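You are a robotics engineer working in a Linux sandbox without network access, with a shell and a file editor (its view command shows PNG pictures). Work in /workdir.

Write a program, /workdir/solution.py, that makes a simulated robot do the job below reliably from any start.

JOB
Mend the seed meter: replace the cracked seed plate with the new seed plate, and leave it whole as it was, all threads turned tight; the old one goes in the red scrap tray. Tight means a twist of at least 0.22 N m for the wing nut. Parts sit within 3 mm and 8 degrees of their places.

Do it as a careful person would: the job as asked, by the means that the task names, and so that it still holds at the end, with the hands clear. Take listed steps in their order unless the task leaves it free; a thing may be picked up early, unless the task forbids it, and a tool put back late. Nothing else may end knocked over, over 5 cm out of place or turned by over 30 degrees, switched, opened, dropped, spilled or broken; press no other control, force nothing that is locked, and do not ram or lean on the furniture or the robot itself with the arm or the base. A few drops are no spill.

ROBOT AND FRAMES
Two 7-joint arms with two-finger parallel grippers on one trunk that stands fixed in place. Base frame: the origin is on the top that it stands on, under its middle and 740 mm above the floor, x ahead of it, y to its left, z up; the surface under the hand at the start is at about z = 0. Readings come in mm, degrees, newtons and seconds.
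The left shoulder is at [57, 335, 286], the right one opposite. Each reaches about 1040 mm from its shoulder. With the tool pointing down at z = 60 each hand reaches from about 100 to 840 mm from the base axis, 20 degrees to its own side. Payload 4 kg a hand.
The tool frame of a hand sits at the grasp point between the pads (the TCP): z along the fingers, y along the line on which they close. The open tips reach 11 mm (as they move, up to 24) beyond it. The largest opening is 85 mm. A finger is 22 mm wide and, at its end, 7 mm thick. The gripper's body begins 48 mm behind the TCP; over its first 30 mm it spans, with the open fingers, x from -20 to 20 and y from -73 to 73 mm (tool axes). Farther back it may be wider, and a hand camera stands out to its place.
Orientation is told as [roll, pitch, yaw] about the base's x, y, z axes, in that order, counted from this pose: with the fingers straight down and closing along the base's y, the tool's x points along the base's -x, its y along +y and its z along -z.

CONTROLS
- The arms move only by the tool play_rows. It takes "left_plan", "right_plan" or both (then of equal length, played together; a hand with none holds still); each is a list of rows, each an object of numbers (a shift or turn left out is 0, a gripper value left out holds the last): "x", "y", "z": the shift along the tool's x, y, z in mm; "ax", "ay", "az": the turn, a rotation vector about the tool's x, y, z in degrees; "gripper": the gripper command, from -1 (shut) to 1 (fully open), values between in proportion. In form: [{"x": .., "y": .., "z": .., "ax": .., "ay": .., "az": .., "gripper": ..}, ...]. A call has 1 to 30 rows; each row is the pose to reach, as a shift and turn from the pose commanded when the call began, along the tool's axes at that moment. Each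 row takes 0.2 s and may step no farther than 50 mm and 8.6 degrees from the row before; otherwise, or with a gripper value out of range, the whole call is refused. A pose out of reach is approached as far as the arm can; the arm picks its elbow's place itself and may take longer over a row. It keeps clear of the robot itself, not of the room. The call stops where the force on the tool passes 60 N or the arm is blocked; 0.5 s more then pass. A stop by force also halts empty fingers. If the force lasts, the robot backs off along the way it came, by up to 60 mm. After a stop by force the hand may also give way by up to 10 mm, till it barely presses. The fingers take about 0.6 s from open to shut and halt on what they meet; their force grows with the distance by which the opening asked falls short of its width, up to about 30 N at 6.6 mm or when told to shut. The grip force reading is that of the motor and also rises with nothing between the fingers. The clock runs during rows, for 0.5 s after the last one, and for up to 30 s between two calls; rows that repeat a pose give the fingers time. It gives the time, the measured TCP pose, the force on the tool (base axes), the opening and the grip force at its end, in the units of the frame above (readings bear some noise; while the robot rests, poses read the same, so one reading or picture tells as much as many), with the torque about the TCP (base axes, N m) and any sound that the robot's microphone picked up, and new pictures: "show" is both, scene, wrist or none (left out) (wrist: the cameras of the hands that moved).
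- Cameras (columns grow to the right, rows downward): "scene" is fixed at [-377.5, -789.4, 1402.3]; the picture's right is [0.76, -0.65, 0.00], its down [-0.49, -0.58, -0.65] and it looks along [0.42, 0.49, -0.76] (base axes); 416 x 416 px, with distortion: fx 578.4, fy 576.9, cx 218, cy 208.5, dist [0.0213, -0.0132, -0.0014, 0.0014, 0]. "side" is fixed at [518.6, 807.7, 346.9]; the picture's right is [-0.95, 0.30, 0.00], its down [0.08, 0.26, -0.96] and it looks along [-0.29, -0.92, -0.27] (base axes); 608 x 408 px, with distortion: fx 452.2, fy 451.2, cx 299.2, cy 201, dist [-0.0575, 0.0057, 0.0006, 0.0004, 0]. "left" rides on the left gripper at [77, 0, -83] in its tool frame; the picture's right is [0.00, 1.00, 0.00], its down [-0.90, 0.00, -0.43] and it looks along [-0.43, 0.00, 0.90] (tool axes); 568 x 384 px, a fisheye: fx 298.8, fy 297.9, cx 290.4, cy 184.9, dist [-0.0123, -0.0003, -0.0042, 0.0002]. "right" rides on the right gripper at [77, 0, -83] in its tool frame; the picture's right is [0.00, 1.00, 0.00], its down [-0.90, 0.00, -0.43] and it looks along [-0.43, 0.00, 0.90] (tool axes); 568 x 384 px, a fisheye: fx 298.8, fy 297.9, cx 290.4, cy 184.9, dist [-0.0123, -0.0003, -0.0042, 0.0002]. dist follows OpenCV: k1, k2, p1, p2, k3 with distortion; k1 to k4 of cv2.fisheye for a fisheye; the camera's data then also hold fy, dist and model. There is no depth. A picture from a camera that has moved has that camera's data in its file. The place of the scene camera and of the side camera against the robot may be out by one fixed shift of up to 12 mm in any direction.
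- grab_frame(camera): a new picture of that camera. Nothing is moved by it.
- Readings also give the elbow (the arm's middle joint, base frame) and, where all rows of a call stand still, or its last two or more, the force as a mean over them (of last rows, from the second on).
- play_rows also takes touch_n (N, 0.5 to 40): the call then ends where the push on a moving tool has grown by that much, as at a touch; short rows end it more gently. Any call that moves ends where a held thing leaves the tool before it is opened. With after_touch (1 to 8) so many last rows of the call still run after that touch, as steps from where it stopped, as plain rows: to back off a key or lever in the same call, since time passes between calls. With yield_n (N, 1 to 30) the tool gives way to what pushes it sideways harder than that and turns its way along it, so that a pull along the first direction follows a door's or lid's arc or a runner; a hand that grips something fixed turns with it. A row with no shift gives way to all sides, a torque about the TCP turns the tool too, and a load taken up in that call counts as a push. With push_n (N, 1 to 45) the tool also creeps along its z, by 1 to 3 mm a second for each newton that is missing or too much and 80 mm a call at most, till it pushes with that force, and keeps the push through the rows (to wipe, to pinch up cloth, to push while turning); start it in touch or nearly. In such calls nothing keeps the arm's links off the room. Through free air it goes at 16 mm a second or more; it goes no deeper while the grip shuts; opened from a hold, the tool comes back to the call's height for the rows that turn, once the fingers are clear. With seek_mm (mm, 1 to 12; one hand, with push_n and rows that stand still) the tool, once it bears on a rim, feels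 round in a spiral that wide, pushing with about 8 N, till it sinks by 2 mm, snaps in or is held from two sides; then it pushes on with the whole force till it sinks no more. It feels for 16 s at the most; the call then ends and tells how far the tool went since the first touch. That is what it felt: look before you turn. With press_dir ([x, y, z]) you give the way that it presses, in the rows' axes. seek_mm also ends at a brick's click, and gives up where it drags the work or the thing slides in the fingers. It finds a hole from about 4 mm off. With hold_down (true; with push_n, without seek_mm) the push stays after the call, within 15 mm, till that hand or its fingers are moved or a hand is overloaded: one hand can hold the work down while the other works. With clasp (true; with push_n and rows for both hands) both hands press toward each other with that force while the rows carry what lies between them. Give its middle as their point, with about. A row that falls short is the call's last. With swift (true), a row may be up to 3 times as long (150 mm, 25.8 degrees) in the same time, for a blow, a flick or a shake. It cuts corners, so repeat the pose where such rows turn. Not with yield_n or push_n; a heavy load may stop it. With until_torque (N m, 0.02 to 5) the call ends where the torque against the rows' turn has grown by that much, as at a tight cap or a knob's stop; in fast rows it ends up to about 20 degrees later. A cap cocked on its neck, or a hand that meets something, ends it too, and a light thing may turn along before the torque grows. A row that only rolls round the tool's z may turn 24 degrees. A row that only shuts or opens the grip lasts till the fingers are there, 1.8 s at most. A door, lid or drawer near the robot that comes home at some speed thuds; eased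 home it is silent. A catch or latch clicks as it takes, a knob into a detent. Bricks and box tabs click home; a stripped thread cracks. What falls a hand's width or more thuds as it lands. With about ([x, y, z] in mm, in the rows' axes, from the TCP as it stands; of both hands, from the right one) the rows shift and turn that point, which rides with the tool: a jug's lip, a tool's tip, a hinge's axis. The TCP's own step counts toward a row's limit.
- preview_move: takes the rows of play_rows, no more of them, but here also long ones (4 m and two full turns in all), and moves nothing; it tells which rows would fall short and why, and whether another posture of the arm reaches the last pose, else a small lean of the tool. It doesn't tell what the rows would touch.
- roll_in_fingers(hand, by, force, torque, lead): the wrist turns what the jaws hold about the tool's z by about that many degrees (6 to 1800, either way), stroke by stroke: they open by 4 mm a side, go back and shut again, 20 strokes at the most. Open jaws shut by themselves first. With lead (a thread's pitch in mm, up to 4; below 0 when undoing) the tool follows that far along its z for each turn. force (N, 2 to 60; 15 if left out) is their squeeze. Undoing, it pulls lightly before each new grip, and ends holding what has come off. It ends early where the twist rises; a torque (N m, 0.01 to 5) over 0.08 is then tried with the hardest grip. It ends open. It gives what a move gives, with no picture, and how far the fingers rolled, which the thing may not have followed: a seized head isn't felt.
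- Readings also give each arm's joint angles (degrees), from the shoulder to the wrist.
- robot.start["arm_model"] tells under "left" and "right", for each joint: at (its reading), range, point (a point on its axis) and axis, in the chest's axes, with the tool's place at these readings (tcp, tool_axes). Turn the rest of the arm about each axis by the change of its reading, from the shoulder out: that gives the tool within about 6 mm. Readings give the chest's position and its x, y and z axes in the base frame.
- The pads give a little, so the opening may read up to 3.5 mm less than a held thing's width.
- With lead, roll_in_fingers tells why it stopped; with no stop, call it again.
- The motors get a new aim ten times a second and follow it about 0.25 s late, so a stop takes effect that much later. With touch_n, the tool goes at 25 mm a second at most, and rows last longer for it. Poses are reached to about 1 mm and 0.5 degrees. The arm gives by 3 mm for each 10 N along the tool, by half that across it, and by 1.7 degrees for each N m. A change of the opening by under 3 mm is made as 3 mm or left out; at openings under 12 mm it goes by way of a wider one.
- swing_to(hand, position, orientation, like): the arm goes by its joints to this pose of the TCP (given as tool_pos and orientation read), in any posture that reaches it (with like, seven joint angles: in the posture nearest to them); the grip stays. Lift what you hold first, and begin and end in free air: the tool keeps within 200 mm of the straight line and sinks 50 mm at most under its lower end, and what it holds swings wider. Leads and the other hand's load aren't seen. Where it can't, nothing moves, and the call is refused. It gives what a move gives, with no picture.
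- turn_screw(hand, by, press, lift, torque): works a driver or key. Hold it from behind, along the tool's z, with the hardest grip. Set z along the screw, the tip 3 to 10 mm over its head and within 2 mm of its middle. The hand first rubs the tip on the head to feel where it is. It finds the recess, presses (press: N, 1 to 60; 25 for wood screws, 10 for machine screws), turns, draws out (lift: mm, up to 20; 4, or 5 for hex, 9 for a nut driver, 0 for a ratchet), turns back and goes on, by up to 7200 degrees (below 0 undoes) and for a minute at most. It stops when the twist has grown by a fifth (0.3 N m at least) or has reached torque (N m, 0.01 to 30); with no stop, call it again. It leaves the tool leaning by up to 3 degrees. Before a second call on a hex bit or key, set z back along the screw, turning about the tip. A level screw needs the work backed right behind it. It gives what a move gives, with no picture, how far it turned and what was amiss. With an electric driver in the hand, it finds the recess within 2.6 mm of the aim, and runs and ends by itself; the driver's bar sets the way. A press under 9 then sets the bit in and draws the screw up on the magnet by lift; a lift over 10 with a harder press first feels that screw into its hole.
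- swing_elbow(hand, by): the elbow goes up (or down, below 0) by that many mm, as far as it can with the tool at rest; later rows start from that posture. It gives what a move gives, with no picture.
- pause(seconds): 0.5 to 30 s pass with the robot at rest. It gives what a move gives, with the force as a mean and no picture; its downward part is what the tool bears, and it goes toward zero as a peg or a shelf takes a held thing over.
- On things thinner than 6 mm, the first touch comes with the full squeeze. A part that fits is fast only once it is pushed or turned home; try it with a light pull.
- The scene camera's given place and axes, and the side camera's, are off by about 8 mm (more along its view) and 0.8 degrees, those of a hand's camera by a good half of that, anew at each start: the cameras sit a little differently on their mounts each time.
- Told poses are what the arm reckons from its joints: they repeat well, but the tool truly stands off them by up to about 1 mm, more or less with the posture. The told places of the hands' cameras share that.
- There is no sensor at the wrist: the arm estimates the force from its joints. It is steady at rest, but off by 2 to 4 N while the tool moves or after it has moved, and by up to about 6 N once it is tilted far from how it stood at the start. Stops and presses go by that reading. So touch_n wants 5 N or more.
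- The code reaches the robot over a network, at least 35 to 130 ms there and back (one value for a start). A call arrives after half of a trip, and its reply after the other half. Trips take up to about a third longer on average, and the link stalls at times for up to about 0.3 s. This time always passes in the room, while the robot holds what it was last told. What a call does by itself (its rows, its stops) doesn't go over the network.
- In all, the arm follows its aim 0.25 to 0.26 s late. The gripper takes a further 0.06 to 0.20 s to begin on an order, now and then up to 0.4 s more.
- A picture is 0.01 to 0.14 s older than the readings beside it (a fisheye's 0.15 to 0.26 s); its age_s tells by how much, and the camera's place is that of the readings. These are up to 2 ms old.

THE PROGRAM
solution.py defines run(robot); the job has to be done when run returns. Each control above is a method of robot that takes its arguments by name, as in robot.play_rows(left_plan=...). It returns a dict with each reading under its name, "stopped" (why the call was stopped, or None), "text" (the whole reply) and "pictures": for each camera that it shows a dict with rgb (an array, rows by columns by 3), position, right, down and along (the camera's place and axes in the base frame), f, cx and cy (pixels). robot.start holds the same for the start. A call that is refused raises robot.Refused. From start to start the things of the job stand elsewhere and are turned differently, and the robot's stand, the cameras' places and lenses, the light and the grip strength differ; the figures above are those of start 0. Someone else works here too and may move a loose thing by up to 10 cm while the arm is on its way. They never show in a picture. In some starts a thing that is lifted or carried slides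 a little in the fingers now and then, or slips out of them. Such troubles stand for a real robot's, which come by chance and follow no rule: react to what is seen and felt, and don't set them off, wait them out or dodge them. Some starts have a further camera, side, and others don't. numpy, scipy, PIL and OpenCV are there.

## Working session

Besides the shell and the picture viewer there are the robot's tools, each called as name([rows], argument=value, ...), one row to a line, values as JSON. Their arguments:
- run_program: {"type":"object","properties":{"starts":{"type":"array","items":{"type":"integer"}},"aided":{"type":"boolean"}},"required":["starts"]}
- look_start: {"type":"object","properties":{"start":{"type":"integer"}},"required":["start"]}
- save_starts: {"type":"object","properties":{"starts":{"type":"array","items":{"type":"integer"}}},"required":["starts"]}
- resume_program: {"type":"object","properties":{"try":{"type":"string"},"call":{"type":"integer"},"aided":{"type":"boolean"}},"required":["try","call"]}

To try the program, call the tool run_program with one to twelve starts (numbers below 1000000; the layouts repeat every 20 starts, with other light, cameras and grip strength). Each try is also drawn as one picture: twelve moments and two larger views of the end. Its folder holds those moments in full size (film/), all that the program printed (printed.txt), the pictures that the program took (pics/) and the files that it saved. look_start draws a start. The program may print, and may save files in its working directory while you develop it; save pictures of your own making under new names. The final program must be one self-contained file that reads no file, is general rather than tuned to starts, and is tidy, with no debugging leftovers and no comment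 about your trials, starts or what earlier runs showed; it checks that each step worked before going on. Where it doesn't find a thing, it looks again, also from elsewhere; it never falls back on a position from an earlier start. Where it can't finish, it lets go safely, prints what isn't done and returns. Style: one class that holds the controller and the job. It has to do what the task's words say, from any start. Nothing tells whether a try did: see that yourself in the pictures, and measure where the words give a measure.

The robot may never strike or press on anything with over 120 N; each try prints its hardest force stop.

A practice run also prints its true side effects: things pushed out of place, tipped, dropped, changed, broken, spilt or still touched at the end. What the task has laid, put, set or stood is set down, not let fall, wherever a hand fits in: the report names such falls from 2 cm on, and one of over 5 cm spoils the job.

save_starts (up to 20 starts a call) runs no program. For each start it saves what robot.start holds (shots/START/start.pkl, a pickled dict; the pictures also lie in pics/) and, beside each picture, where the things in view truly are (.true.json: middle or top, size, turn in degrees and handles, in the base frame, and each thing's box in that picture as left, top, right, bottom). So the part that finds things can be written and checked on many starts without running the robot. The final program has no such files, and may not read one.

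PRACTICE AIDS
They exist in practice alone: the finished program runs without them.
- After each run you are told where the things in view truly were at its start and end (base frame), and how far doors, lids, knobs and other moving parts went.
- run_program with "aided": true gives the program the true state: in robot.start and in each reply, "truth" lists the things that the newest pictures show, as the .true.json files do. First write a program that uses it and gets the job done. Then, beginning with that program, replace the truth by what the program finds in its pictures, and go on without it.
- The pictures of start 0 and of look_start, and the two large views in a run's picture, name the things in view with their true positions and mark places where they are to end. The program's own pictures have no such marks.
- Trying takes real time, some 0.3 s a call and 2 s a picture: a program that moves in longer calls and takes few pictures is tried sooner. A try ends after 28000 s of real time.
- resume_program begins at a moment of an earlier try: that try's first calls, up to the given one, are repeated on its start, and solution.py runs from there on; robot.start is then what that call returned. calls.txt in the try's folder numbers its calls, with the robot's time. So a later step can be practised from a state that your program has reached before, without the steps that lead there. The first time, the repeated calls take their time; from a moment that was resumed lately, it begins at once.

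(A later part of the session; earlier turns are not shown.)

run_program(starts=[101,103,104,106,109,110,112,115,117,118], aided=true)

```text
start 101: the program ran to its end; ended at 812 s after 397 calls; force stops 0; side effects: none; picture: runs/029_start101/film.png
truly, at the start (base frame, mm): seed plate middle [240.0, 218.0, 11.0], turned -43.0 degrees; cut-off brush middle [354.0, 0.0, 51.0], turned -90.0 degrees; hub cone middle [290.0, 0.0, 68.0], turned -90.0 degrees; wing nut middle [290.0, 0.0, 89.0], turned -90.0 degrees; cracked seed plate middle [290.0, 0.0, 47.0], turned -90.0 degrees; red scrap tray top [310.0, -290.0, 4.0], turned -90.0 degrees; leaflet middle [562.0, -122.0, 133.0], turned -90.0 degrees; red scrap tray middle [310.0, -290.0, 13.0], turned -90.0 degrees
truly, at the end (base frame, mm): seed plate middle [290.0, 1.0, 47.0], turned -30.0 degrees; cut-off brush middle [354.0, 0.0, 51.0], turned -90.0 degrees; hub cone middle [289.0, 0.0, 68.0], turned -79.0 degrees; wing nut middle [290.0, 0.0, 97.0], turned -60.0 degrees; cracked seed plate middle [312.0, -290.0, 15.0], turned -90.0 degrees; red scrap tray top [310.0, -290.0, 4.0], turned -90.0 degrees
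DROP nut lift 51 [-148.   30.    9.] 90
take off the wing nut: the nut slipped out of the fingers
DROP brush put_down 222 [102. 167.   9.] 180
fit the brush: the brush slipped out of the fingers
DROP cone lift 324 [-179. -134.   10.] 0
fit the cone: the cone slipped out of the fingers
DROP nut lift 365 [140. 211.  11.] 0
put on and tighten the wing nut: the nut slipped out of the fingers
The seed meter is mended.
sim 812.0 real 1422 calls 397

start 103: the program ran to its end; ended at 626 s after 314 calls; force stops 0; side effects: none; picture: runs/029_start103/film.png
truly, at the start (base frame, mm): seed plate middle [129.0, 171.0, 11.0], turned -16.0 degrees; cut-off brush middle [354.0, -50.0, 51.0], turned -90.0 degrees; hub cone middle [290.0, -50.0, 68.0], turned -90.0 degrees; wing nut middle [290.0, -50.0, 89.0], turned -90.0 degrees; cracked seed plate middle [290.0, -50.0, 47.0], turned -90.0 degrees; red scrap tray top [310.0, -340.0, 4.0], turned -90.0 degrees; leaflet middle [572.0, -138.0, 133.0], turned -78.0 degrees; red scrap tray middle [310.0, -340.0, 13.0], turned -90.0 degrees; oil bottle middle [665.0, -550.0, 109.0], turned -84.0 degrees
truly, at the end (base frame, mm): seed plate middle [290.0, -49.0, 47.0], turned -30.0 degrees; cut-off brush middle [354.0, -51.0, 51.0], turned -90.0 degrees; hub cone middle [290.0, -50.0, 68.0], turned -93.0 degrees; wing nut middle [290.0, -50.0, 97.0], turned 60.0 degrees; cracked seed plate middle [309.0, -339.0, 15.0], turned -90.0 degrees; red scrap tray top [310.0, -340.0, 4.0], turned -90.0 degrees
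DROP old plate put_down 113 [   8. -135.   16.] 5
put the cracked plate in the scrap tray: the old plate slipped out of the fingers
DROP new plate lift 166 [-162.  221.   11.] 0
fit the new plate: the new plate slipped out of the fingers
DROP cone put_down 230 [-98. -40.  18.] 0
fit the cone: the cone slipped out of the fingers
DROP nut lift 285 [ 60. 196.  11.] 0
put on and tighten the wing nut: the nut slipped out of the fingers
The seed meter is mended.
sim 625.7 real 973 calls 314

start 104: the program ran to its end; ended at 736 s after 338 calls; force stops 0; side effects: none; picture: runs/029_start104/film.png
truly, at the start (base frame, mm): seed plate middle [72.0, 144.0, 11.0], turned 119.0 degrees; cut-off brush middle [304.0, -50.0, 51.0], turned -90.0 degrees; hub cone middle [240.0, -50.0, 68.0], turned -90.0 degrees; wing nut middle [240.0, -50.0, 89.0], turned -90.0 degrees; cracked seed plate middle [240.0, -50.0, 47.0], turned -90.0 degrees; red scrap tray top [260.0, -340.0, 4.0], turned -90.0 degrees; leaflet middle [515.0, -56.0, 133.0], turned -77.0 degrees; red scrap tray middle [260.0, -340.0, 13.0], turned -90.0 degrees
truly, at the end (base frame, mm): seed plate middle [241.0, -50.0, 47.0], turned 90.0 degrees; cut-off brush middle [305.0, -50.0, 51.0], turned -90.0 degrees; hub cone middle [241.0, -50.0, 68.0], turned -109.0 degrees; wing nut middle [240.0, -50.0, 97.0], turned -90.0 degrees; cracked seed plate middle [262.0, -339.0, 15.0], turned -90.0 degrees; red scrap tray top [260.0, -340.0, 4.0], turned -90.0 degrees; leaflet middle [515.0, -56.0, 133.0], turned -77.0 degrees
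DROP nut lift 51 [ 0. -1. 97.] 0
take off the wing nut: the nut slipped out of the fingers
DROP cone lift 97 [ 0. -1. 68.] 0
take off the cone: the cone slipped out of the fingers
take off the brush: the brush slipped out of the fingers
DROP old plate lift 158 [-1. -1. 47.] 0
put the cracked plate in the scrap tray: the old plate slipped out of the fingers
put the cracked plate in the scrap tray: the old plate slipped out of the fingers
DROP nut lift 304 [ -1. 180.  11.] 0
put on and tighten the wing nut: the nut slipped out of the fingers
The seed meter is mended.
sim 736.1 real 1240 calls 338

start 106: the program ran to its end; ended at 812 s after 386 calls; force stops 0; side effects: none; picture: runs/029_start106/film.png
truly, at the start (base frame, mm): seed plate middle [164.0, 170.0, 11.0], turned -118.0 degrees; cut-off brush middle [354.0, -50.0, 51.0], turned -90.0 degrees; hub cone middle [290.0, -50.0, 68.0], turned -90.0 degrees; wing nut middle [290.0, -50.0, 89.0], turned -90.0 degrees; cracked seed plate middle [290.0, -50.0, 47.0], turned -90.0 degrees; red scrap tray top [310.0, -340.0, 4.0], turned -90.0 degrees; leaflet middle [534.0, 69.0, 133.0], turned -89.0 degrees; red scrap tray middle [310.0, -340.0, 13.0], turned -90.0 degrees; oil bottle middle [665.0, -550.0, 109.0], turned -84.0 degrees
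truly, at the end (base frame, mm): seed plate middle [290.0, -49.0, 47.0], turned -90.0 degrees; cut-off brush middle [354.0, -50.0, 51.0], turned -90.0 degrees; hub cone middle [289.0, -51.0, 68.0], turned -83.0 degrees; wing nut middle [290.0, -50.0, 97.0], turned -120.0 degrees; cracked seed plate middle [310.0, -340.0, 15.0], turned -90.0 degrees; red scrap tray top [310.0, -340.0, 4.0], turned -90.0 degrees; leaflet middle [534.0, 69.0, 133.0], turned -89.0 degrees
DROP nut lift 51 [ 0.  0. 97.] 0
take off the wing nut: the nut slipped out of the fingers
DROP cone lift 95 [ 0.  0. 68.] 0
take off the cone: the cone slipped out of the fingers
DROP brush lift 133 [43.  0. 51.] 2
take off the brush: the brush slipped out of the fingers
DROP old plate lift 174 [ 0.  0. 47.] 0
put the cracked plate in the scrap tray: the old plate slipped out of the fingers
DROP brush put_down 261 [-141.  -45.    8.] 3
fit the brush: the brush slipped out of the fingers
The seed meter is mended.
sim 811.5 real 1392 calls 386

start 109: the program ran to its end; ended at 550 s after 292 calls; force stops 0; side effects: none; picture: runs/029_start109/film.png
truly, at the start (base frame, mm): seed plate middle [301.0, 266.0, 11.0], turned -122.0 degrees; cut-off brush middle [304.0, 0.0, 51.0], turned -90.0 degrees; hub cone middle [240.0, 0.0, 68.0], turned -90.0 degrees; wing nut middle [240.0, 0.0, 89.0], turned -90.0 degrees; cracked seed plate middle [240.0, 0.0, 47.0], turned -90.0 degrees; red scrap tray top [260.0, -290.0, 4.0], turned -90.0 degrees; leaflet middle [548.0, -62.0, 133.0], turned -84.0 degrees; red scrap tray middle [260.0, -290.0, 13.0], turned -90.0 degrees
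truly, at the end (base frame, mm): seed plate middle [240.0, 1.0, 47.0], turned -150.0 degrees; cut-off brush middle [304.0, 0.0, 51.0], turned -90.0 degrees; hub cone middle [240.0, 0.0, 68.0], turned -91.0 degrees; wing nut middle [240.0, 0.0, 97.0], turned -1.0 degrees; cracked seed plate middle [261.0, -289.0, 15.0], turned -90.0 degrees; red scrap tray top [260.0, -290.0, 4.0], turned -90.0 degrees; leaflet middle [548.0, -62.0, 133.0], turned -84.0 degrees
DROP brush put_down 158 [39. 16. 51.] 1
fit the brush: the brush slipped out of the fingers
DROP cone lift 212 [-60. 179.  10.] 0
fit the cone: the cone slipped out of the fingers
DROP nut put_down 261 [-122. -132.   11.] 0
put on and tighten the wing nut: the nut slipped out of the fingers
The seed meter is mended.
sim 550.3 real 869 calls 292

start 110: the program ran to its end; ended at 840 s after 431 calls; force stops 0; side effects: none; picture: runs/029_start110/film.png
truly, at the start (base frame, mm): seed plate middle [217.0, 289.0, 11.0], turned 101.0 degrees; cut-off brush middle [355.0, 50.0, 51.0], turned -90.0 degrees; hub cone middle [290.0, 50.0, 68.0], turned -90.0 degrees; wing nut middle [290.0, 50.0, 89.0], turned -90.0 degrees; cracked seed plate middle [290.0, 50.0, 47.0], turned -90.0 degrees; red scrap tray top [310.0, -240.0, 4.0], turned -90.0 degrees; leaflet middle [552.0, 163.0, 133.0], turned -72.0 degrees; red scrap tray middle [310.0, -240.0, 13.0], turned -90.0 degrees
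truly, at the end (base frame, mm): seed plate middle [290.0, 50.0, 47.0], turned 90.0 degrees; cut-off brush middle [354.0, 50.0, 51.0], turned -90.0 degrees; hub cone middle [291.0, 50.0, 68.0], turned 51.0 degrees; wing nut middle [290.0, 50.0, 97.0], turned -120.0 degrees; cracked seed plate middle [311.0, -240.0, 15.0], turned -90.0 degrees; red scrap tray top [310.0, -240.0, 4.0], turned -90.0 degrees; red scrap tray middle [310.0, -240.0, 13.0], turned -90.0 degrees
DROP nut lift 51 [ 0. -1. 97.] 0
take off the wing nut: the nut slipped out of the fingers
DROP cone put_down 99 [-82.  50.  18.] 180
take off the cone: the cone slipped out of the fingers
DROP old plate put_down 279 [  19. -270.   15.] 0
put the cracked plate in the scrap tray: the old plate slipped out of the fingers
DROP new plate put_down 317 [-53. 164.  25.] 14
fit the new plate: the new plate slipped out of the fingers
DROP cone put_down 400 [ 2.  1. 68.] 0
fit the cone: the cone slipped out of the fingers
The seed meter is mended.
sim 840.1 real 1450 calls 431

start 112: the program ran to its end; ended at 1542 s after 599 calls; force stops 0; side effects: none; picture: runs/029_start112/film.png
truly, at the start (base frame, mm): seed plate middle [14.0, 147.0, 11.0], turned -21.0 degrees; cut-off brush middle [305.0, 100.0, 51.0], turned -90.0 degrees; hub cone middle [240.0, 100.0, 68.0], turned -90.0 degrees; wing nut middle [240.0, 100.0, 89.0], turned -90.0 degrees; cracked seed plate middle [240.0, 100.0, 47.0], turned -90.0 degrees; red scrap tray top [260.0, -190.0, 4.0], turned -90.0 degrees; leaflet middle [491.0, -24.0, 133.0], turned -95.0 degrees; red scrap tray middle [260.0, -190.0, 13.0], turned -90.0 degrees
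truly, at the end (base frame, mm): seed plate middle [240.0, 101.0, 47.0], turned -30.0 degrees; cut-off brush middle [304.0, 100.0, 51.0], turned -90.0 degrees; hub cone middle [240.0, 99.0, 68.0], turned -116.0 degrees; wing nut middle [240.0, 100.0, 97.0], turned 89.0 degrees; cracked seed plate middle [261.0, -191.0, 15.0], turned -90.0 degrees; red scrap tray top [260.0, -190.0, 4.0], turned -90.0 degrees; leaflet middle [491.0, -24.0, 133.0], turned -95.0 degrees; red scrap tray middle [260.0, -190.0, 13.0], turned -90.0 degrees
DROP nut put_down 56 [55. 50. 19.] 0
take off the wing nut: the nut slipped out of the fingers
DROP cone lift 94 [-0.  0. 68.] 0
take off the wing nut: the cone slipped out of the fingers
take off the wing nut: the fingers missed the nut
take off the wing nut: the fingers missed the nut
take off the wing nut: the fingers missed the nut
take off the wing nut: the fingers missed the nut
take off the wing nut: the fingers missed the nut
take off the wing nut: the fingers missed the nut
take off the wing nut: the fingers missed the nut
take off the wing nut: the fingers missed the nut
take off the wing nut: the fingers missed the nut
take off the wing nut: no way is seen to take the nut
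take off the wing nut: the fingers missed the nut
take off the wing nut: the fingers missed the nut
take off the wing nut: the fingers missed the nut
take off the wing nut: the fingers missed the nut
take off the wing nut: the fingers missed the nut
take off the wing nut: the fingers missed the nut
DROP brush put_down 436 [125. 194.   8.] 3
fit the brush: the brush slipped out of the fingers
DROP cone put_down 477 [   2. -136.   10.] 180
fit the cone: the cone slipped out of the fingers
DROP nut lift 549 [-11. 147.   9.] 90
put on and tighten the wing nut: the nut slipped out of the fingers
put on and tighten the wing nut: the fingers missed the nut
The seed meter is mended.
sim 1541.6 real 2812 calls 599

start 115: the program ran to its end; ended at 709 s after 369 calls; force stops 0; side effects: none; picture: runs/029_start115/film.png
truly, at the start (base frame, mm): seed plate middle [199.0, 173.0, 11.0], turned 8.0 degrees; cut-off brush middle [254.0, -100.0, 51.0], turned -90.0 degrees; hub cone middle [190.0, -100.0, 68.0], turned -90.0 degrees; wing nut middle [190.0, -100.0, 89.0], turned -90.0 degrees; cracked seed plate middle [190.0, -100.0, 47.0], turned -90.0 degrees; red scrap tray top [210.0, -390.0, 4.0], turned -90.0 degrees; oil bottle middle [565.0, -600.0, 109.0], turned -84.0 degrees; leaflet middle [501.0, -38.0, 133.0], turned -88.0 degrees; red scrap tray middle [210.0, -390.0, 13.0], turned -90.0 degrees; squeeze bottle middle [541.0, -720.0, 86.0], turned -71.0 degrees
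truly, at the end (base frame, mm): seed plate middle [190.0, -100.0, 47.0], turned 30.0 degrees; cut-off brush middle [254.0, -100.0, 51.0], turned -90.0 degrees; hub cone middle [189.0, -101.0, 68.0], turned -91.0 degrees; wing nut middle [190.0, -100.0, 97.0], turned -30.0 degrees; cracked seed plate middle [211.0, -389.0, 15.0], turned -90.0 degrees; red scrap tray top [210.0, -390.0, 4.0], turned -90.0 degrees; leaflet middle [501.0, -38.0, 133.0], turned -88.0 degrees
take off the brush: the brush slipped out of the fingers
DROP old plate put_down 119 [  19. -286.   15.] 0
put the cracked plate in the scrap tray: the old plate slipped out of the fingers
DROP cone put_down 209 [-0. -1. 68.] 0
fit the cone: the cone slipped out of the fingers
DROP nut put_down 230 [39. 40. 50.] 90
put on and tighten the wing nut: the nut slipped out of the fingers
put on and tighten the wing nut: the nut slipped out of the fingers
The seed meter is mended.
sim 709.4 real 1253 calls 369

start 117: the program ran to its end; ended at 1612 s after 566 calls; force stops 0; side effects: none; picture: runs/029_start117/film.png
truly, at the start (base frame, mm): seed plate middle [230.0, 419.0, 11.0], turned -161.0 degrees; cut-off brush middle [255.0, 50.0, 51.0], turned -90.0 degrees; hub cone middle [190.0, 50.0, 68.0], turned -90.0 degrees; wing nut middle [190.0, 50.0, 89.0], turned -90.0 degrees; cracked seed plate middle [190.0, 50.0, 47.0], turned -90.0 degrees; red scrap tray top [210.0, -240.0, 4.0], turned -90.0 degrees; leaflet middle [449.0, 12.0, 133.0], turned -100.0 degrees; red scrap tray middle [210.0, -240.0, 13.0], turned -90.0 degrees; oil bottle middle [554.0, 670.0, 109.0], turned -113.0 degrees
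truly, at the end (base frame, mm): seed plate middle [230.0, 419.0, 11.0], turned -161.0 degrees; cut-off brush middle [255.0, 50.0, 51.0], turned -90.0 degrees; hub cone middle [259.0, 196.0, 26.0], turned 90.0 degrees; wing nut middle [263.0, 273.0, 11.0], turned 16.0 degrees; cracked seed plate middle [190.0, 50.0, 47.0], turned -90.0 degrees; red scrap tray top [210.0, -240.0, 4.0], turned -90.0 degrees; leaflet middle [449.0, 12.0, 133.0], turned -100.0 degrees
DROP nut put_down 53 [ -22. -129.    9.] 90
take off the wing nut: the nut slipped out of the fingers
DROP cone put_down 111 [ 24. 175.  10.] 180
take off the cone: the cone slipped out of the fingers
take off the cone: the cone slipped out of the fingers
take off the cone: the cone slipped out of the fingers
take off the cone: the cone slipped out of the fingers
take off the cone: the cone slipped out of the fingers
take off the cone: the cone is nowhere to be seen
take off the cone: the cone is nowhere to be seen
take off the cone: the cone is nowhere to be seen
GUARD
sim 1612.4 real 3002 calls 567

start 118: the program ran to its end; ended at 463 s after 232 calls; force stops 0; side effects: none; picture: runs/029_start118/film.png
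truly, at the start (base frame, mm): seed plate middle [196.0, 345.0, 11.0], turned 74.0 degrees; cut-off brush middle [254.0, 50.0, 51.0], turned -90.0 degrees; hub cone middle [190.0, 50.0, 68.0], turned -90.0 degrees; wing nut middle [190.0, 50.0, 89.0], turned -90.0 degrees; cracked seed plate middle [190.0, 50.0, 47.0], turned -90.0 degrees; red scrap tray top [210.0, -240.0, 4.0], turned -90.0 degrees; leaflet middle [458.0, 79.0, 133.0], turned -94.0 degrees; red scrap tray middle [210.0, -240.0, 13.0], turned -90.0 degrees
truly, at the end (base frame, mm): seed plate middle [191.0, 50.0, 47.0], turned 90.0 degrees; cut-off brush middle [255.0, 50.0, 51.0], turned -90.0 degrees; hub cone middle [191.0, 51.0, 68.0], turned -91.0 degrees; wing nut middle [190.0, 50.0, 97.0], turned -150.0 degrees; cracked seed plate middle [212.0, -239.0, 15.0], turned -90.0 degrees; red scrap tray top [210.0, -240.0, 4.0], turned -90.0 degrees; leaflet middle [458.0, 79.0, 133.0], turned -94.0 degrees
DROP nut lift 51 [-0.  1. 97.] 0
take off the wing nut: the nut slipped out of the fingers
DROP cone put_down 99 [ 58. 146.  10.] 0
take off the cone: the cone slipped out of the fingers
The seed meter is mended.
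sim 463.4 real 700 calls 232
```

```bash
cd /workdir; grep -n 'plan \|note nut\|##\|MOVED\|ease_out>grasp>grip\|grasp>grip' runs/029_start112/log.txt | cut -c1-230 | sed -n 1,90p
```

```text
18:   note nut 0.81 [240.4 100.2  77.7] yaw 89.5 tilt 0.0 ('err', array([ 0.4,  0.2, -0.3]), -90.0, 0)
25:   note nut 0.90 [240.2  99.8  77.4] yaw 89.5 tilt 0.0 ('err', array([ 0.2, -0.2, -0.6]), -90.0, 0)
32:23 74.0 unscrew_nut>reach_for_nut>grasp>grip l [240.2 100.2 105.1] [  0.3  -0.2 112.2] w 16.8 F [-0.8  0.4  0.3] Tz 0.11 J [ 11  29 -54 130  38  39 -24]  
60:51 171.3 carry>unscrew_nut>turn_nut>twist l [240.3  99.8 112.7] [ -0.1   0.  -67.9] w 16.8 F [-1.6  1.2 -0.4] Tz 0.01 J [ 105   34   76  132  -46   49 -110]   MOVED nut [240.0, 100.0, 97.0]->[241.0, 99.0, 99.0] yaw 90.0 tilt 0
61:52 172.9 carry>unscrew_nut>pull_nut_off>move l [240.8 100.4 122.8] [ -0.1   0.  -68.1] w 16.8 F [-0.2  0.7 -1. ] Tz 0.0 J [ 107   33   78  131  -43   50 -112]   MOVED nut [241.0, 99.0, 99.0]->[241.0, 100.0, 109.0] yaw 90.0 tilt
67:56 177.3 bring>carry>put_down>move l [298.2 214.9 128.2] [ -0.6  -4.3 -64. ] w 41.9 F [ 0.7  0.6 -0.4] Tz 0.02 J [ 82  23  78 138 -40  43 -90]   MOVED nut [241.0, 100.0, 116.0]->[295.0, 150.0, 19.0] yaw 132.0 tilt 0
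68:## DROP nut put_down 56 [55. 50. 19.] 0
70:## take off the wing nut: the nut slipped out of the fingers
82:   note nut 0.71 [294.7 149.7   8.1] yaw 132.2 tilt 1.2 ('err', array([-0.3, -0.1,  0.1]), 132.0, 0)
83:   plan nut NONE
84:   plan brush left pick [317.3  99.3  67.4] 0 pitch 0 w 52 cost 29 cpu 0.3
91:74 236.5 dig_out>carry>grasp>grip l [316.3 100.1  67.2] [ 0.1  0.2 -0.4] w 52.0 F [-0.5  0.8  0. ] Tz 0.14 J [ 41  28  -1 124   1  28 138]  
103:83 248.1 carry>put_down>release>grip l [353.3 331.8  24.9] [ 0.   0.1 60.3] w 73.9 F [1.2 1.6 0. ] Tz 0.07 J [  6  32   9 135 -20  14 141]   MOVED brush [348.0, 322.0, 9.0]->[348.0, 322.0, 8.0] yaw -30.0 tilt 3
107:   plan nut NONE
108:   plan cone left pick [240.3  99.9  80.9] 60 pitch 0 w 52 cost 10 cpu 1.5
116:92 262.3 dig_out>carry>grasp>grip l [240.3  99.5  81.3] [ 0.  -0.1 59.1] w 52.0 F [-0.3  2.1 -0.1] Tz -0.08 J [ 53  22   1 133  -1  25  70]  
119:## DROP cone lift 94 [-0.  0. 68.] 0
121:## take off the wing nut: the cone slipped out of the fingers
124:   plan nut NONE
129:102 283.3 dig_out>ease_out>grasp>grip l [301.7 166.3  33.7] [   0.1    0.  -135. ] w 0.0 F [0.5 1.7 1.2] Tz -0.03 J [ 34  31   0 135   0  14 -78]   MOVED nut [295.0, 150.0, 19.0]->[288.0, 151.0, 19.0] yaw 139.0 tilt 0
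130:## take off the wing nut: the fingers missed the nut
141:   note nut 0.71 [287.2 151.9   6.7] yaw 138.5 tilt 1.8 ('err', array([-0.5,  0.9, -1.3]), 139.0, 0)
142:   plan nut NONE
158:127 360.0 dig_out>ease_out>grasp>grip r [293.6 171.4  33.9] [   0.2    0.6 -120.3] w 0.0 F [ 4.5  3.8 -0.7] Tz -0.02 J [ 60  50 -10  83  11  47 -13]   MOVED nut [288.0, 151.0, 19.0]->[284.0, 155.0, 19.0] yaw 143.0 tilt 2
159:## take off the wing nut: the fingers missed the nut
170:   note nut 0.71 [282.7 155.7   7.2] yaw 141.8 tilt 0.4 ('err', array([-1.3,  0.7, -0.8]), 143.0, 0)
171:   plan nut NONE
176:142 408.5 dig_out>ease_out>grasp>grip r [287.5 176.3  34.8] [   0.     0.5 -120.1] w 0.0 F [3.3 5.3 2.2] Tz 0.11 J [ 58  51 -14  82  15  48 -17]   MOVED nut [284.0, 155.0, 19.0]->[278.0, 159.0, 19.0] yaw 146.0 tilt 3
177:## take off the wing nut: the fingers missed the nut
178:143 410.1 free_hand>grip r [287.6 176.4  34.8] [   0.     0.5 -120.1] w 14.1 F [-0.5 -0.1  1.8] Tz 0.12 J [ 58  51 -14  82  15  48 -17]   MOVED nut [278.0, 159.0, 19.0]->[278.0, 159.0, 19.0] yaw 146.0 tilt 0
179:144 411.7 free_hand>rise>move r [286.  173.8 168.7] [  -0.1    0.1 -120.1] w 14.1 F [ 1.2 -0.2  0.5] Tz 0.1 J [ 56  41 -17  75  12  66 -14]   MOVED nut [278.0, 159.0, 19.0]->[279.0, 161.0, 19.0] yaw 147.0 tilt 0
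188:   note nut 0.75 [277.8 161.4   7.3] yaw 146.1 tilt 1.7 ('err', array([-1. ,  0.1, -0.7]), 147.0, 0)
189:   plan nut NONE
194:157 455.2 dig_out>ease_out>grasp>grip r [275.8 177.9  33.2] [  -0.1    0.  -104.7] w 0.0 F [ 1.8  0.7 -0.3] Tz -0.02 J [ 57  52 -18  83  18  49  -5]   MOVED nut [279.0, 161.0, 19.0]->[290.0, 152.0, 19.0] yaw 147.0 tilt 0
195:## take off the wing nut: the fingers missed the nut
206:   note nut 0.71 [289.4 152.7   8.2] yaw 148.9 tilt 3.5 ('err', array([-1.3,  0.5,  0.2]), 147.0, 0)
207:   plan nut NONE
212:172 497.0 dig_out>ease_out>grasp>grip r [298.8 167.5  34.3] [   0.1    0.3 -120.1] w 0.0 F [3.4 3.5 1.1] Tz -0.05 J [ 56  51 -14  83  15  48 -16]   MOVED nut [290.0, 152.0, 19.0]->[288.0, 151.0, 19.0] yaw 138.0 tilt 0
213:## take off the wing nut: the fingers missed the nut
224:   note nut 0.78 [287.8 151.2   6.9] yaw 135.5 tilt 0.5 ('err', array([-1.3,  0.2, -1.1]), 137.0, 0)
225:   plan nut NONE
230:187 537.9 dig_out>ease_out>grasp>grip r [301.5 165.1  34.5] [  -0.1    0.1 -135.3] w 0.0 F [4.3 5.5 1.6] Tz -0.06 J [ 58  50 -11  83  12  47 -28]  
231:## take off the wing nut: the fingers missed the nut
242:   note nut 0.72 [287.  151.5   8.2] yaw 135.8 tilt 0.3 ('err', array([-1.1,  0.5,  0.2]), 137.0, 0)
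243:   plan nut NONE
248:202 580.9 dig_out>ease_out>grasp>grip r [300.9 165.8  35.8] [   0.     0.3 -134.8] w 0.0 F [ 3.5  2.9 -0.5] Tz 0.07 J [ 58  50 -11  83  12  47 -28]  
249:## take off the wing nut: the fingers missed the nut
260:   note nut 0.75 [286.8 152.    7.2] yaw 136.3 tilt 1.4 ('err', array([-1.1,  0.7, -0.8]), 137.0, 0)
261:   plan nut NONE
269:220 645.2 dig_out>ease_out>grasp>grip l [294.1 170.6  33.8] [   0.6    0.2 -119.5] w 0.0 F [ 8.  10.3 -2.4] Tz 0.15 J [ 34  30   0 137   0  12 -95]   MOVED nut [288.0, 151.0, 19.0]->[285.0, 153.0, 19.0] yaw 141.0 tilt 1
270:## take off the wing nut: the fingers missed the nut
281:   note nut 0.62 [285.8 153.4   7.4] yaw 141.0 tilt 1.0 ('err', array([-0.1,  0.6, -0.6]), 141.0, 0)
282:   plan nut NONE
287:235 694.1 dig_out>ease_out>grasp>grip l [305.1 161.7  33.8] [   0.3    0.5 -134.3] w 0.0 F [ 6.   6.7 -0.7] Tz -0.09 J [ 36  31   1 134  -1  14 -80]   MOVED nut [286.0, 153.0, 19.0]->[291.0, 148.0, 19.0] yaw 133.0 tilt 0
288:## take off the wing nut: the fingers missed the nut
299:   note nut 0.62 [290.9 147.7   7.6] yaw 133.1 tilt 2.3 ('err', array([ 0.1,  0.1, -0.4]), 133.0, 0)
300:   plan nut NONE
301:## take off the wing nut: no way is seen to take the nut
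310:   note nut 0.60 [291.1 147.9   7.7] yaw 133.3 tilt 1.9 ('err', array([ 0.4,  0.1, -0.3]), 133.0, 0)
311:   plan nut NONE
316:258 788.9 dig_out>ease_out>grasp>grip l [305.3 161.6  34.3] [  -0.3    0.4 -134.5] w 0.0 F [ 1.7  1.5 -1.4] Tz -0.05 J [ 35  31   1 134   0  16 -80] stopped in row 2 (left hand): the held thing left the tool; the commanded pos
317:## take off the wing nut: the fingers missed the nut
328:   note nut 0.65 [292.  146.9   7.4] yaw 131.5 tilt 1.7 ('err', array([ 0.3,  0. , -0.6]), 131.0, 0)
329:   plan nut NONE
334:273 843.1 dig_out>ease_out>grasp>grip l [302.  165.1  33.8] [   0.6    0.1 -134.7] w 0.0 F [ 5.2  7.3 -1.9] Tz -0.16 J [ 34  30   0 136   0  13 -80]   MOVED nut [292.0, 147.0, 19.0]->[288.0, 151.0, 19.0] yaw 137.0 tilt 0
335:## take off the wing nut: the fingers missed the nut
346:   note nut 0.63 [287.9 151.2   7.6] yaw 136.8 tilt 1.4 ('err', array([ 0.1,  0.2, -0.4]), 137.0, 0)
347:   plan nut NONE
352:288 892.8 dig_out>ease_out>grasp>grip l [294.5 170.5  34.2] [   0.1    0.3 -119.8] w 0.0 F [ 7.7  7.7 -0.8] Tz -0.03 J [ 34  30   0 137   2  13 -96]   MOVED nut [288.0, 151.0, 19.0]->[285.0, 153.0, 19.0] yaw 141.0 tilt 1
353:## take off the wing nut: the fingers missed the nut
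364:   note nut 0.65 [285.2 153.1   7.2] yaw 139.9 tilt 2.1 ('err', array([-0.4,  0.2, -0.8]), 140.0, 0)
365:   plan nut NONE
373:306 957.2 dig_out>ease_out>grasp>grip r [290.6 174.2  34.4] [  -0.3    0.7 -120.1] w 0.0 F [3.5 6.  0.5] Tz -0.08 J [64 50 -2 83  2 46 -7]   MOVED nut [286.0, 153.0, 19.0]->[280.0, 157.0, 19.0] yaw 146.0 tilt 3
374:## take off the wing nut: the fingers missed the nut
375:307 958.8 free_hand>grip r [290.7 174.4  34.4] [  -0.3    0.8 -120.1] w 14.1 F [-0.6  0.2  0.6] Tz -0.13 J [64 50 -2 83  2 46 -7]   MOVED nut [280.0, 157.0, 19.0]->[281.0, 158.0, 19.0] yaw 146.0 tilt 0
384:   note nut 0.74 [280.2 159.3   8.1] yaw 145.7 tilt 1.5 ('err', array([-0.6,  0.1,  0.1]), 146.0, 0)
385:   plan nut NONE
390:320 1005.9 dig_out>ease_out>grasp>grip r [283.3 178.4  35.3] [   0.1    0.6 -119.6] w 0.0 F [1.9 2.  0.4] Tz -0.01 J [ 59  51 -13  82  14  48 -16]   MOVED nut [281.0, 159.0, 19.0]->[274.0, 161.0, 19.0] yaw 150.0 tilt 1
391:## take off the wing nut: the fingers missed the nut
402:   note nut 0.77 [273.1 162.    7.8] yaw 149.0 tilt 0.5 ('err', array([-0.9, -0.1, -0.2]), 150.0, 0)
403:   plan nut NONE
408:335 1049.0 dig_out>ease_out>grasp>grip r [273.6 182.5  35.5] [   0.3    0.7 -105. ] w 0.0 F [ 3.5  6.1 -1.3] Tz 0.16 J [ 58  51 -17  83  18  48  -6]   MOVED nut [274.0, 162.0, 19.0]->[269.0, 164.0, 19.0] yaw 155.0 tilt 0
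409:## take off the wing nut: the fingers missed the nut
420:   note nut 0.77 [268.2 164.2   7.2] yaw 153.3 tilt 1.2 ('err', array([-0.6,  0.1, -0.8]), 155.0, 0)
421:   plan nut NONE
426:350 1088.3 dig_out>ease_out>grasp>grip r [274.8 175.9  33.7] [  -0.4    0.5 -120.1] w 28.8 F [-2.2  1.   3.8] Tz 0.03 J [ 60  50 -12  84  13  47 -16]   MOVED nut [269.0, 164.0, 19.0]->[262.0, 167.0, 20.0] yaw 158.0 tilt 4
427:351 1090.1 bring>dig_out>ease_out>move r [287.3 196.5  37.1] [  -0.2    0.3 -120.1] w 27.5 F [-1.4 -1.7  0.7] Tz 0.05 J [ 60  52 -12  78  13  51 -16]   MOVED nut [262.0, 167.0, 20.0]->[274.0, 186.0, 23.0] yaw 158.0 tilt 10
438:359 1102.2 ease_out>put_down>release>grip r [258.4 287.6  26.7] [   0.1   -0.2 -120.2] w 51.2 F [-1.4  0.4 -0.2] Tz -0.06 J [ 68  63 -12  55  12  63 -19]   MOVED nut [245.0, 277.0, 13.0]->[248.0, 276.0, 11.0] yaw 155.0 tilt 0
441:   note nut 0.92 [246.8 276.3   0.3] yaw 153.9 tilt 0.5 ('err', array([-1.1,  0.2,  0.3]), 155.0, 0)
454:   plan cone right pick [239.9  99.9  81. ] -100 pitch 0 w 52 cost 1 cpu 2.8
```

```bash
cd /workdir; sed -n '/== take off the cone/,$p' runs/029_start117/log.txt | grep 'plan \|note cone\|##\|MOVED\|goal\|load' | sed -e 's/ F \[.*J \[[^]]*\]//' | cut -c1-200 | head -110
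```

```text
   plan cone right pick [189.7  50.3  81. ] -120 pitch 0 w 52 cost 0 cpu 1.6
   note cone 0.64 [189.9  50.1  58. ] yaw -0.0 tilt 0.1 ('err', array([-0.2,  0.1, -0. ]), -90.0, 0)
109 294.5 bring>carry>lift>move r [189.8  50.8 125.6] [  -0.1   -0.1 -120.1] w 52.1   load-err [-0.5  0.8  0.1] tilt 0/0
110 LOOK look_at_load>look_at_load>look>look load-err [-0.5  0.8  0.1] tilt 0/0
   load cone  [-0.3 -0.2 -0.2] [-0.   0.1 -0. ] at [189.1  50.6 102.3] yaw -0.1 tilt 0.2
   goal cone set_down [204.6 216.1  23.3] -120 pitch 0 tilt 0 cost 0
111 296.9 bring>carry>put_down>move r [203.  170.9 124.4] [   6.9   -3.3 -120.4] w 77.3   MOVED cone [190.0, 50.0, 112.0]->[214.0, 225.0, 10.0] yaw 105.0 tilt 180
## DROP cone put_down 111 [ 24. 175.  10.] 180
## take off the cone: the cone slipped out of the fingers
   note cone 0.69 [213.3 225.4  20.3] yaw -68.8 tilt 176.3 ('err', array([-0.4,  1. ,  0.3]), 105.0, 180)
   plan cone left pick [220.9 228.6  23.9] -159 pitch -32 w 52 cost 65 cpu 3.1
   note cone 0.72 [215.1 225.3  20.6] yaw -53.3 tilt 177.7 ('err', array([1.2, 0.7, 0.6]), 105.0, 180)
133 356.4 bring>carry>lift>move l [222.8 228.2 125.9] [   0.4  -31.8 -158.9] w 51.6   load-err [1.6 0.4 0.8] tilt 180/178
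134 LOOK look_at_load>look_at_load>look>look load-err [1.6 0.4 0.8] tilt 180/178
   load cone SLID [-1.1 -0.4  1.3] [-0.4 -1.1  1. ] at [213.9 224.9 121.3] yaw 105.9 tilt 179.5
   goal cone set_down [339.2 308.2  34. ] -120 pitch 68 tilt 81 cost 183
136 359.5 bring>carry>put_down>move l [339.3 307.4 135.6] [  -0.1    0.1 -120.4] w 51.6   load-err [-0.2  0.2  0.2] tilt 148/148
137 362.6 bring>carry>put_down>move l [339.  308.4 135.3] [   0.2   68.  -119.6] w 51.1   load-err [-0.3  0.4 -0.6] tilt 80/81
138 LOOK look_at_load>look_at_load>look>look load-err [-0.3  0.4  0.4] tilt 80/81
   load cone  [0.8 0.6 0.4] [-0.1  0.5  0.2] at [342.8 314.1 127.3] yaw -118.6 tilt 80.1
139 365.1 carry>put_down>set_down>move l [339.3 308.9  66.5] [   0.1   68.  -119.7] w 51.1   load-err [0.9 0.2 0.3] tilt 80/80
140 368.1 carry>put_down>set_down>move l [339.  308.1  34.2] [   0.2   68.  -119.6] w 50.9   load-err [0.6 0.4 1. ] tilt 80/80
141 369.5 carry>put_down>release>grip l [339.  307.9  33.9] [   0.2   68.  -120.1] w 74.4   MOVED cone [347.0, 322.0, 27.0]->[374.0, 362.0, 10.0] yaw 123.0 tilt 180
   note cone 0.81 [375.  361.6  21.8] yaw 130.1 tilt 177.1 ('err', array([ 1.5, -0.2,  1.9]), 123.0, 180)
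   plan cone left pick [383.7 366.5  25.1] -150 pitch -40 w 52 cost 41 cpu 4.9
   note cone 0.85 [376.1 362.4  21.1] yaw 128.0 tilt 178.9 ('err', array([2.3, 0.5, 1.1]), 123.0, 180)
## take off the cone: the cone slipped out of the fingers
161 411.1 free_hand>grip l [384.4 367.5 109.7] [  -0.2  -39.6 -150.1] w 13.9   MOVED cone [375.0, 361.0, 10.0]->[373.0, 364.0, 10.0] yaw 131.0 tilt 180
   note cone 0.77 [373.5 364.   22.1] yaw 131.1 tilt 179.1 ('err', array([ 0.6, -0. ,  2.1]), 131.0, 180)
   plan cone left pick [378.3 372.4  25.2] -120 pitch -40 w 52 cost 52 cpu 4.8
   note cone 0.87 [373.6 364.7  21. ] yaw 118.1 tilt 179.7 ('err', array([0.6, 0.7, 1. ]), 131.0, 180)
177 452.2 bring>carry>lift>move l [379.1 372.9 127.5] [   0.4  -39.7 -120. ] w 50.9   load-err [0.9 1.9 0.4] tilt 180/180
178 LOOK look_at_load>look_at_load>look>look load-err [0.9 1.9 0.4] tilt 180/180
   load cone  [-0.2  0.  -0.1] [-0.  -0.1  0. ] at [374.8 364.8 122.6] yaw 88.7 tilt 179.6
   goal cone set_down [338.9 308.7  34.2] -120 pitch 56 tilt 84 cost 172
180 454.4 bring>carry>put_down>move l [338.8 308.9 136.9] [  -0.2   -0.2 -120.2] w 50.9   load-err [1.2 0.9 1.6] tilt 141/141
181 457.3 bring>carry>put_down>move l [339.6 308.3 136.5] [  -0.2   55.9 -119.8] w 50.9   load-err [-0.4 -1.2  1.9] tilt 84/84
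182 LOOK look_at_load>look_at_load>look>look load-err [-0.4 -1.2  1.9] tilt 84/84
   load cone SLID [ 0.3 -0.1  1.7] [ 0.   0.1 -0.1] at [343.3 314.6 127.2] yaw -89.6 tilt 84.3
183 459.7 carry>put_down>set_down>move l [338.7 309.3  66.5] [   0.5   56.1 -119.8] w 50.9   load-err [0.5 0.2 1.2] tilt 84/84
184 462.9 carry>put_down>set_down>move l [338.7 308.3  35.2] [  -0.2   56.2 -120.3] w 50.9 stopped in row 11 (left hand): the force on the tool changed by as much as was asked; the   load-err [0.5 0.2
185 464.3 carry>put_down>release>grip l [338.6 308.3  35.2] [  -0.2   56.2 -120.3] w 73.2   MOVED cone [347.0, 323.0, 26.0]->[368.0, 363.0, 10.0] yaw 126.0 tilt 180
   note cone 0.81 [368.9 363.   21.8] yaw -93.2 tilt 178.4 ('err', array([1.1, 0.2, 1.8]), 126.0, 180)
   plan cone left pick [365.4 350.2  22.4] 75 pitch -40 w 52 cost 98 cpu 3.2
   note cone 0.96 [368.6 363.2  20.8] yaw -97.6 tilt 179.4 ('err', array([0.7, 0.2, 0.8]), 126.0, 180)
206 508.9 bring>carry>lift>move l [365.8 349.3 123.6] [  0.  -39.8  74.8] w 51.1   load-err [0.7 0.3 0.1] tilt 179/179
207 LOOK look_at_load>look_at_load>look>look load-err [0.7 0.3 0.1] tilt 179/179
   load cone  [-0.1 -0.  -0. ] [ 0.   0.  -0.1] at [369.5 362.3 121.1] yaw -155.7 tilt 179.1
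   goal cone set_down [273.4 221.   32.9] 60 pitch 80 tilt 61 cost 92
209 511.2 bring>carry>put_down>move l [273.  220.8 139.1] [ 0.1 -0.2 59.8] w 51.1   load-err [ 0.5 -0.2  0.8] tilt 140/141
## take off the cone: the cone slipped out of the fingers
211 514.6 free_hand>grip l [272.9 221.3 136.5] [-0.1 43.7 59.9] w 13.9   MOVED cone [274.0, 223.0, 120.0]->[237.0, 169.0, 10.0] yaw 92.0 tilt 178
   note cone 0.77 [238.  169.8  22.2] yaw -61.7 tilt 174.6 ('err', array([ 0.8, -0.1,  2.2]), 92.0, 178)
   plan cone left pick [238.9 165.2  27.4] 104 pitch -16 w 52 cost 52 cpu 2.3
   note cone 0.80 [237.8 168.6  21.9] yaw -63.4 tilt 175.5 ('err', array([ 0.6, -1.1,  1.9]), 92.0, 178)
## take off the cone: the cone slipped out of the fingers
229 562.1 free_hand>grip l [239.2 163.5  88.6] [ -0.2 -15.6 104.2] w 13.9   MOVED cone [238.0, 169.0, 10.0]->[237.0, 171.0, 10.0] yaw 94.0 tilt 180
   note cone 0.76 [237.8 170.5  22.4] yaw -116.3 tilt 179.0 ('err', array([ 0.8, -0.3,  2.4]), 94.0, 180)
   plan cone right pick [235.7 176.4  28. ] -70 pitch -24 w 52 cost 72 cpu 1.9
   note cone 0.97 [236.3 172.3  21.5] yaw -124.5 tilt 179.5 ('err', array([-0.7,  1.4,  1.5]), 94.0, 180)
249 618.7 bring>carry>lift>move r [233.7 178.1 128.1] [  0. -24. -70.] w 50.4   load-err [-1.2  1.5  1.2] tilt 179/180
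250 LOOK look_at_load>look_at_load>look>look load-err [-1.2  1.5  1.2] tilt 179/180
   load cone  [0.1 0.1 0.1] [ 0. -0. -0.] at [236.  171.6 122. ] yaw -3.7 tilt 179.5
   goal cone set_down [ 201.  -111.2   33.8] -60 pitch 62 tilt 94 cost 218
252 622.5 bring>carry>put_down>move r [ 202.  -111.8  131.5] [ -0.1   0.2 -59.8] w 50.4   load-err [-0.3  0.4  2. ] tilt 156/155
253 625.6 bring>carry>put_down>move r [ 201.9 -111.1  136. ] [  0.3  61.9 -59.7] w 50.4   load-err [ 1.  -1.7  1. ] tilt 94/94
254 LOOK look_at_load>look_at_load>look>look load-err [ 1.  -1.7  1. ] tilt 94/94
   load cone SLID [0.1 0.1 1.8] [ 0.1  0.  -0.3] at [ 198.4 -104.9  127.9] yaw -89.9 tilt 93.7
255 627.9 carry>put_down>set_down>move r [ 200.6 -110.8   66.9] [  0.3  61.9 -59.7] w 50.4   load-err [-0.   0.   0.1] tilt 94/94
## take off the cone: the cone slipped out of the fingers
257 630.8 free_hand>rise>move r [ 200.5 -110.7  169.5] [  0.2  61.8 -59.8] w 0.0   MOVED cone [192.0, -96.0, 58.0]->[175.0, -78.0, 10.0] yaw 53.0 tilt 180
   note cone 0.72 [175.  -78.   21.1] yaw 172.1 tilt 176.7 ('err', array([0.2, 0.5, 1.2]), 53.0, 180)
   plan cone right pick [174.5 -78.   29.6] -150 pitch -16 w 52 cost 73 cpu 2.0
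   note cone 0.71 [175.4 -77.5  21.7] yaw -177.6 tilt 177.7 ('err', array([0.5, 0.8, 1.7]), 53.0, 180)
274 671.2 bring>carry>lift>move r [175.2 -76.6 130.4] [  -0.1  -15.8 -150.2] w 51.6   load-err [0.1 1.5 1.6] tilt 180/178
275 LOOK look_at_load>look_at_load>look>look load-err [0.1 1.5 1.6] tilt 180/178
   load cone SLID [-0.9  0.4  1.4] [-0.9 -1.2  1. ] at [174.1 -76.8 120.5] yaw -75.7 tilt 179.9
   goal cone set_down [242.2 203.6  29. ] 180 pitch 68 tilt 96 cost 237
277 675.6 bring>carry>put_down>move r [241.3 203.7 132.1] [  -0.2   -0.1 -179.7] w 51.6   load-err [-0.3  0.2  0.7] tilt 164/164
278 679.7 bring>carry>put_down>move r [242.8 203.4 131.3] [   0.7   68.  -179.7] w 51.6   load-err [-0.5  0.6  0.1] tilt 96/96
279 LOOK look_at_load>look_at_load>look>look load-err [-0.5  0.6  0.1] tilt 96/96
   load cone  [-0.  -0.2 -0.4] [-0.2  0.1  0.2] at [252.1 203.9 129.3] yaw 59.4 tilt 96.1
280 682.3 carry>put_down>set_down>move r [242.6 204.2  61.3] [   0.6   68.  -179.3] w 51.6   load-err [-1.1  0.8  0.3] tilt 96/96
281 685.1 carry>put_down>set_down>move r [241.8 203.6  28.8] [ -0.8  67.9 179.2] w 51.6   load-err [-0.9  1.1 -0.3] tilt 96/96
282 686.5 carry>put_down>release>grip r [241.9 203.5  28.7] [ -0.8  67.9 179.3] w 73.7   MOVED cone [262.0, 203.0, 26.0]->[259.0, 192.0, 26.0] yaw -90.0 tilt 90
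283 688.1 carry>put_down>release>move r [241.8 203.2  89.2] [ -0.8  67.9 179.3] w 73.7   MOVED cone [259.0, 192.0, 26.0]->[259.0, 196.0, 26.0] yaw 90.0 tilt 90
   note cone 0.25 [240.8 193.   48. ] yaw 87.2 tilt 92.6 ('err', array([-8.2, -3.4, 21.6]), 90.0, 90)
   note cone 0.33 [-120.   -69.1  100.8] yaw -177.2 tilt 88.1 ('err', array([-376.2, -255.5,   75.2]), 90.0, 90)
   note cone 0.49 [248.7 196.3  27.2] yaw 89.6 tilt 89.7 ('err', array([-0.3,  0.5,  1.2]), 90.0, 90)
   note cone 0.26 [357.9 -29.6  30.1] yaw -3.9 tilt 88.5 ('err', array([  98.3, -235.6,    4.4]), 90.0, 90)
   note cone 0.35 [233.5 177.9  55.9] yaw 168.9 tilt 36.4 ('err', array([-22. , -13.3,  37.9]), 90.0, 90)
   note cone 0.39 [ 302.5 -137.    64.8] yaw -58.4 tilt 72.2 ('err', array([  36.9, -339.8,   41.8]), 90.0, 90)
   note cone 0.27 [394.5 181.4  29.4] yaw -69.5 tilt 102.4 ('err', array([125.7, -14.5,   1.3]), 90.0, 90)
   note cone 0.23 [189.2  51.8  62.8] yaw 5.6 tilt 93.7 ('err', array([ -68.8, -154.1,   36.2]), 90.0, 90)
   note cone 0.29 [268.7 183.4  48. ] yaw -115.0 tilt 93.5 ('err', array([ -0.2, -11.7,  21.4]), 90.0, 90)
## take off the cone: the cone is nowhere to be seen
   note cone 0.25 [240.7 192.7  47.5] yaw 65.9 tilt 92.0 ('err', array([-8.3, -4. , 21.1]), 90.0, 90)
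   note cone 0.30 [ 331.6 -165.6   29. ] yaw 155.1 tilt 93.6 ('err', array([  76.9, -352.6,    2.4]), 90.0, 90)
   note cone 0.40 [249.  196.4  26. ] yaw 99.1 tilt 89.8 ('err', array([0. , 0.5, 0. ]), 90.0, 90)
   note cone 0.25 [358.8 -29.9  27.4] yaw -3.1 tilt 87.4 ('err', array([  99.4, -235.9,    1.9]), 90.0, 90)
   note cone 0.33 [241.4 185.5  46.2] yaw 160.2 tilt 37.8 ('err', array([-15.2,  -4.8,  28.1]), 90.0, 90)
   note cone 0.41 [ 302.4 -136.2   65.1] yaw -35.0 tilt 72.4 ('err', array([  36.7, -339. ,   42.1]), 90.0, 90)
   note cone 0.46 [248.3 196.   27.7] yaw 90.6 tilt 89.7 ('err', array([-0.7,  0.2,  1.7]), 90.0, 90)
   note cone 0.27 [ 339.9 -166.1   49.4] yaw 131.0 tilt 98.6 ('err', array([  85.2, -353.2,   21.9]), 90.0, 90)
   note cone 0.25 [264.8 164.8  67.9] yaw -99.4 tilt 96.0 ('err', array([ -4.1, -31.3,  40.9]), 90.0, 90)
## take off the cone: the cone is nowhere to be seen
   note cone 0.31 [189.5  50.1  77.8] yaw -9.8 tilt 152.3 ('err', array([ -71.1, -150.3,   42.9]), 90.0, 90)
   note cone 0.27 [ 334.7 -147.3   48.2] yaw -11.7 tilt 88.6 ('err', array([  73.7, -353.1,   22.5]), 90.0, 90)
   note cone 0.24 [241.  200.5  47.2] yaw 115.6 tilt 89.8 ('err', array([-8. ,  5.3, 21.2]), 90.0, 90)
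   note cone 0.26 [358.2 -29.6  29.3] yaw -3.9 tilt 87.7 ('err', array([  98.7, -235.6,    3.7]), 90.0, 90)
```

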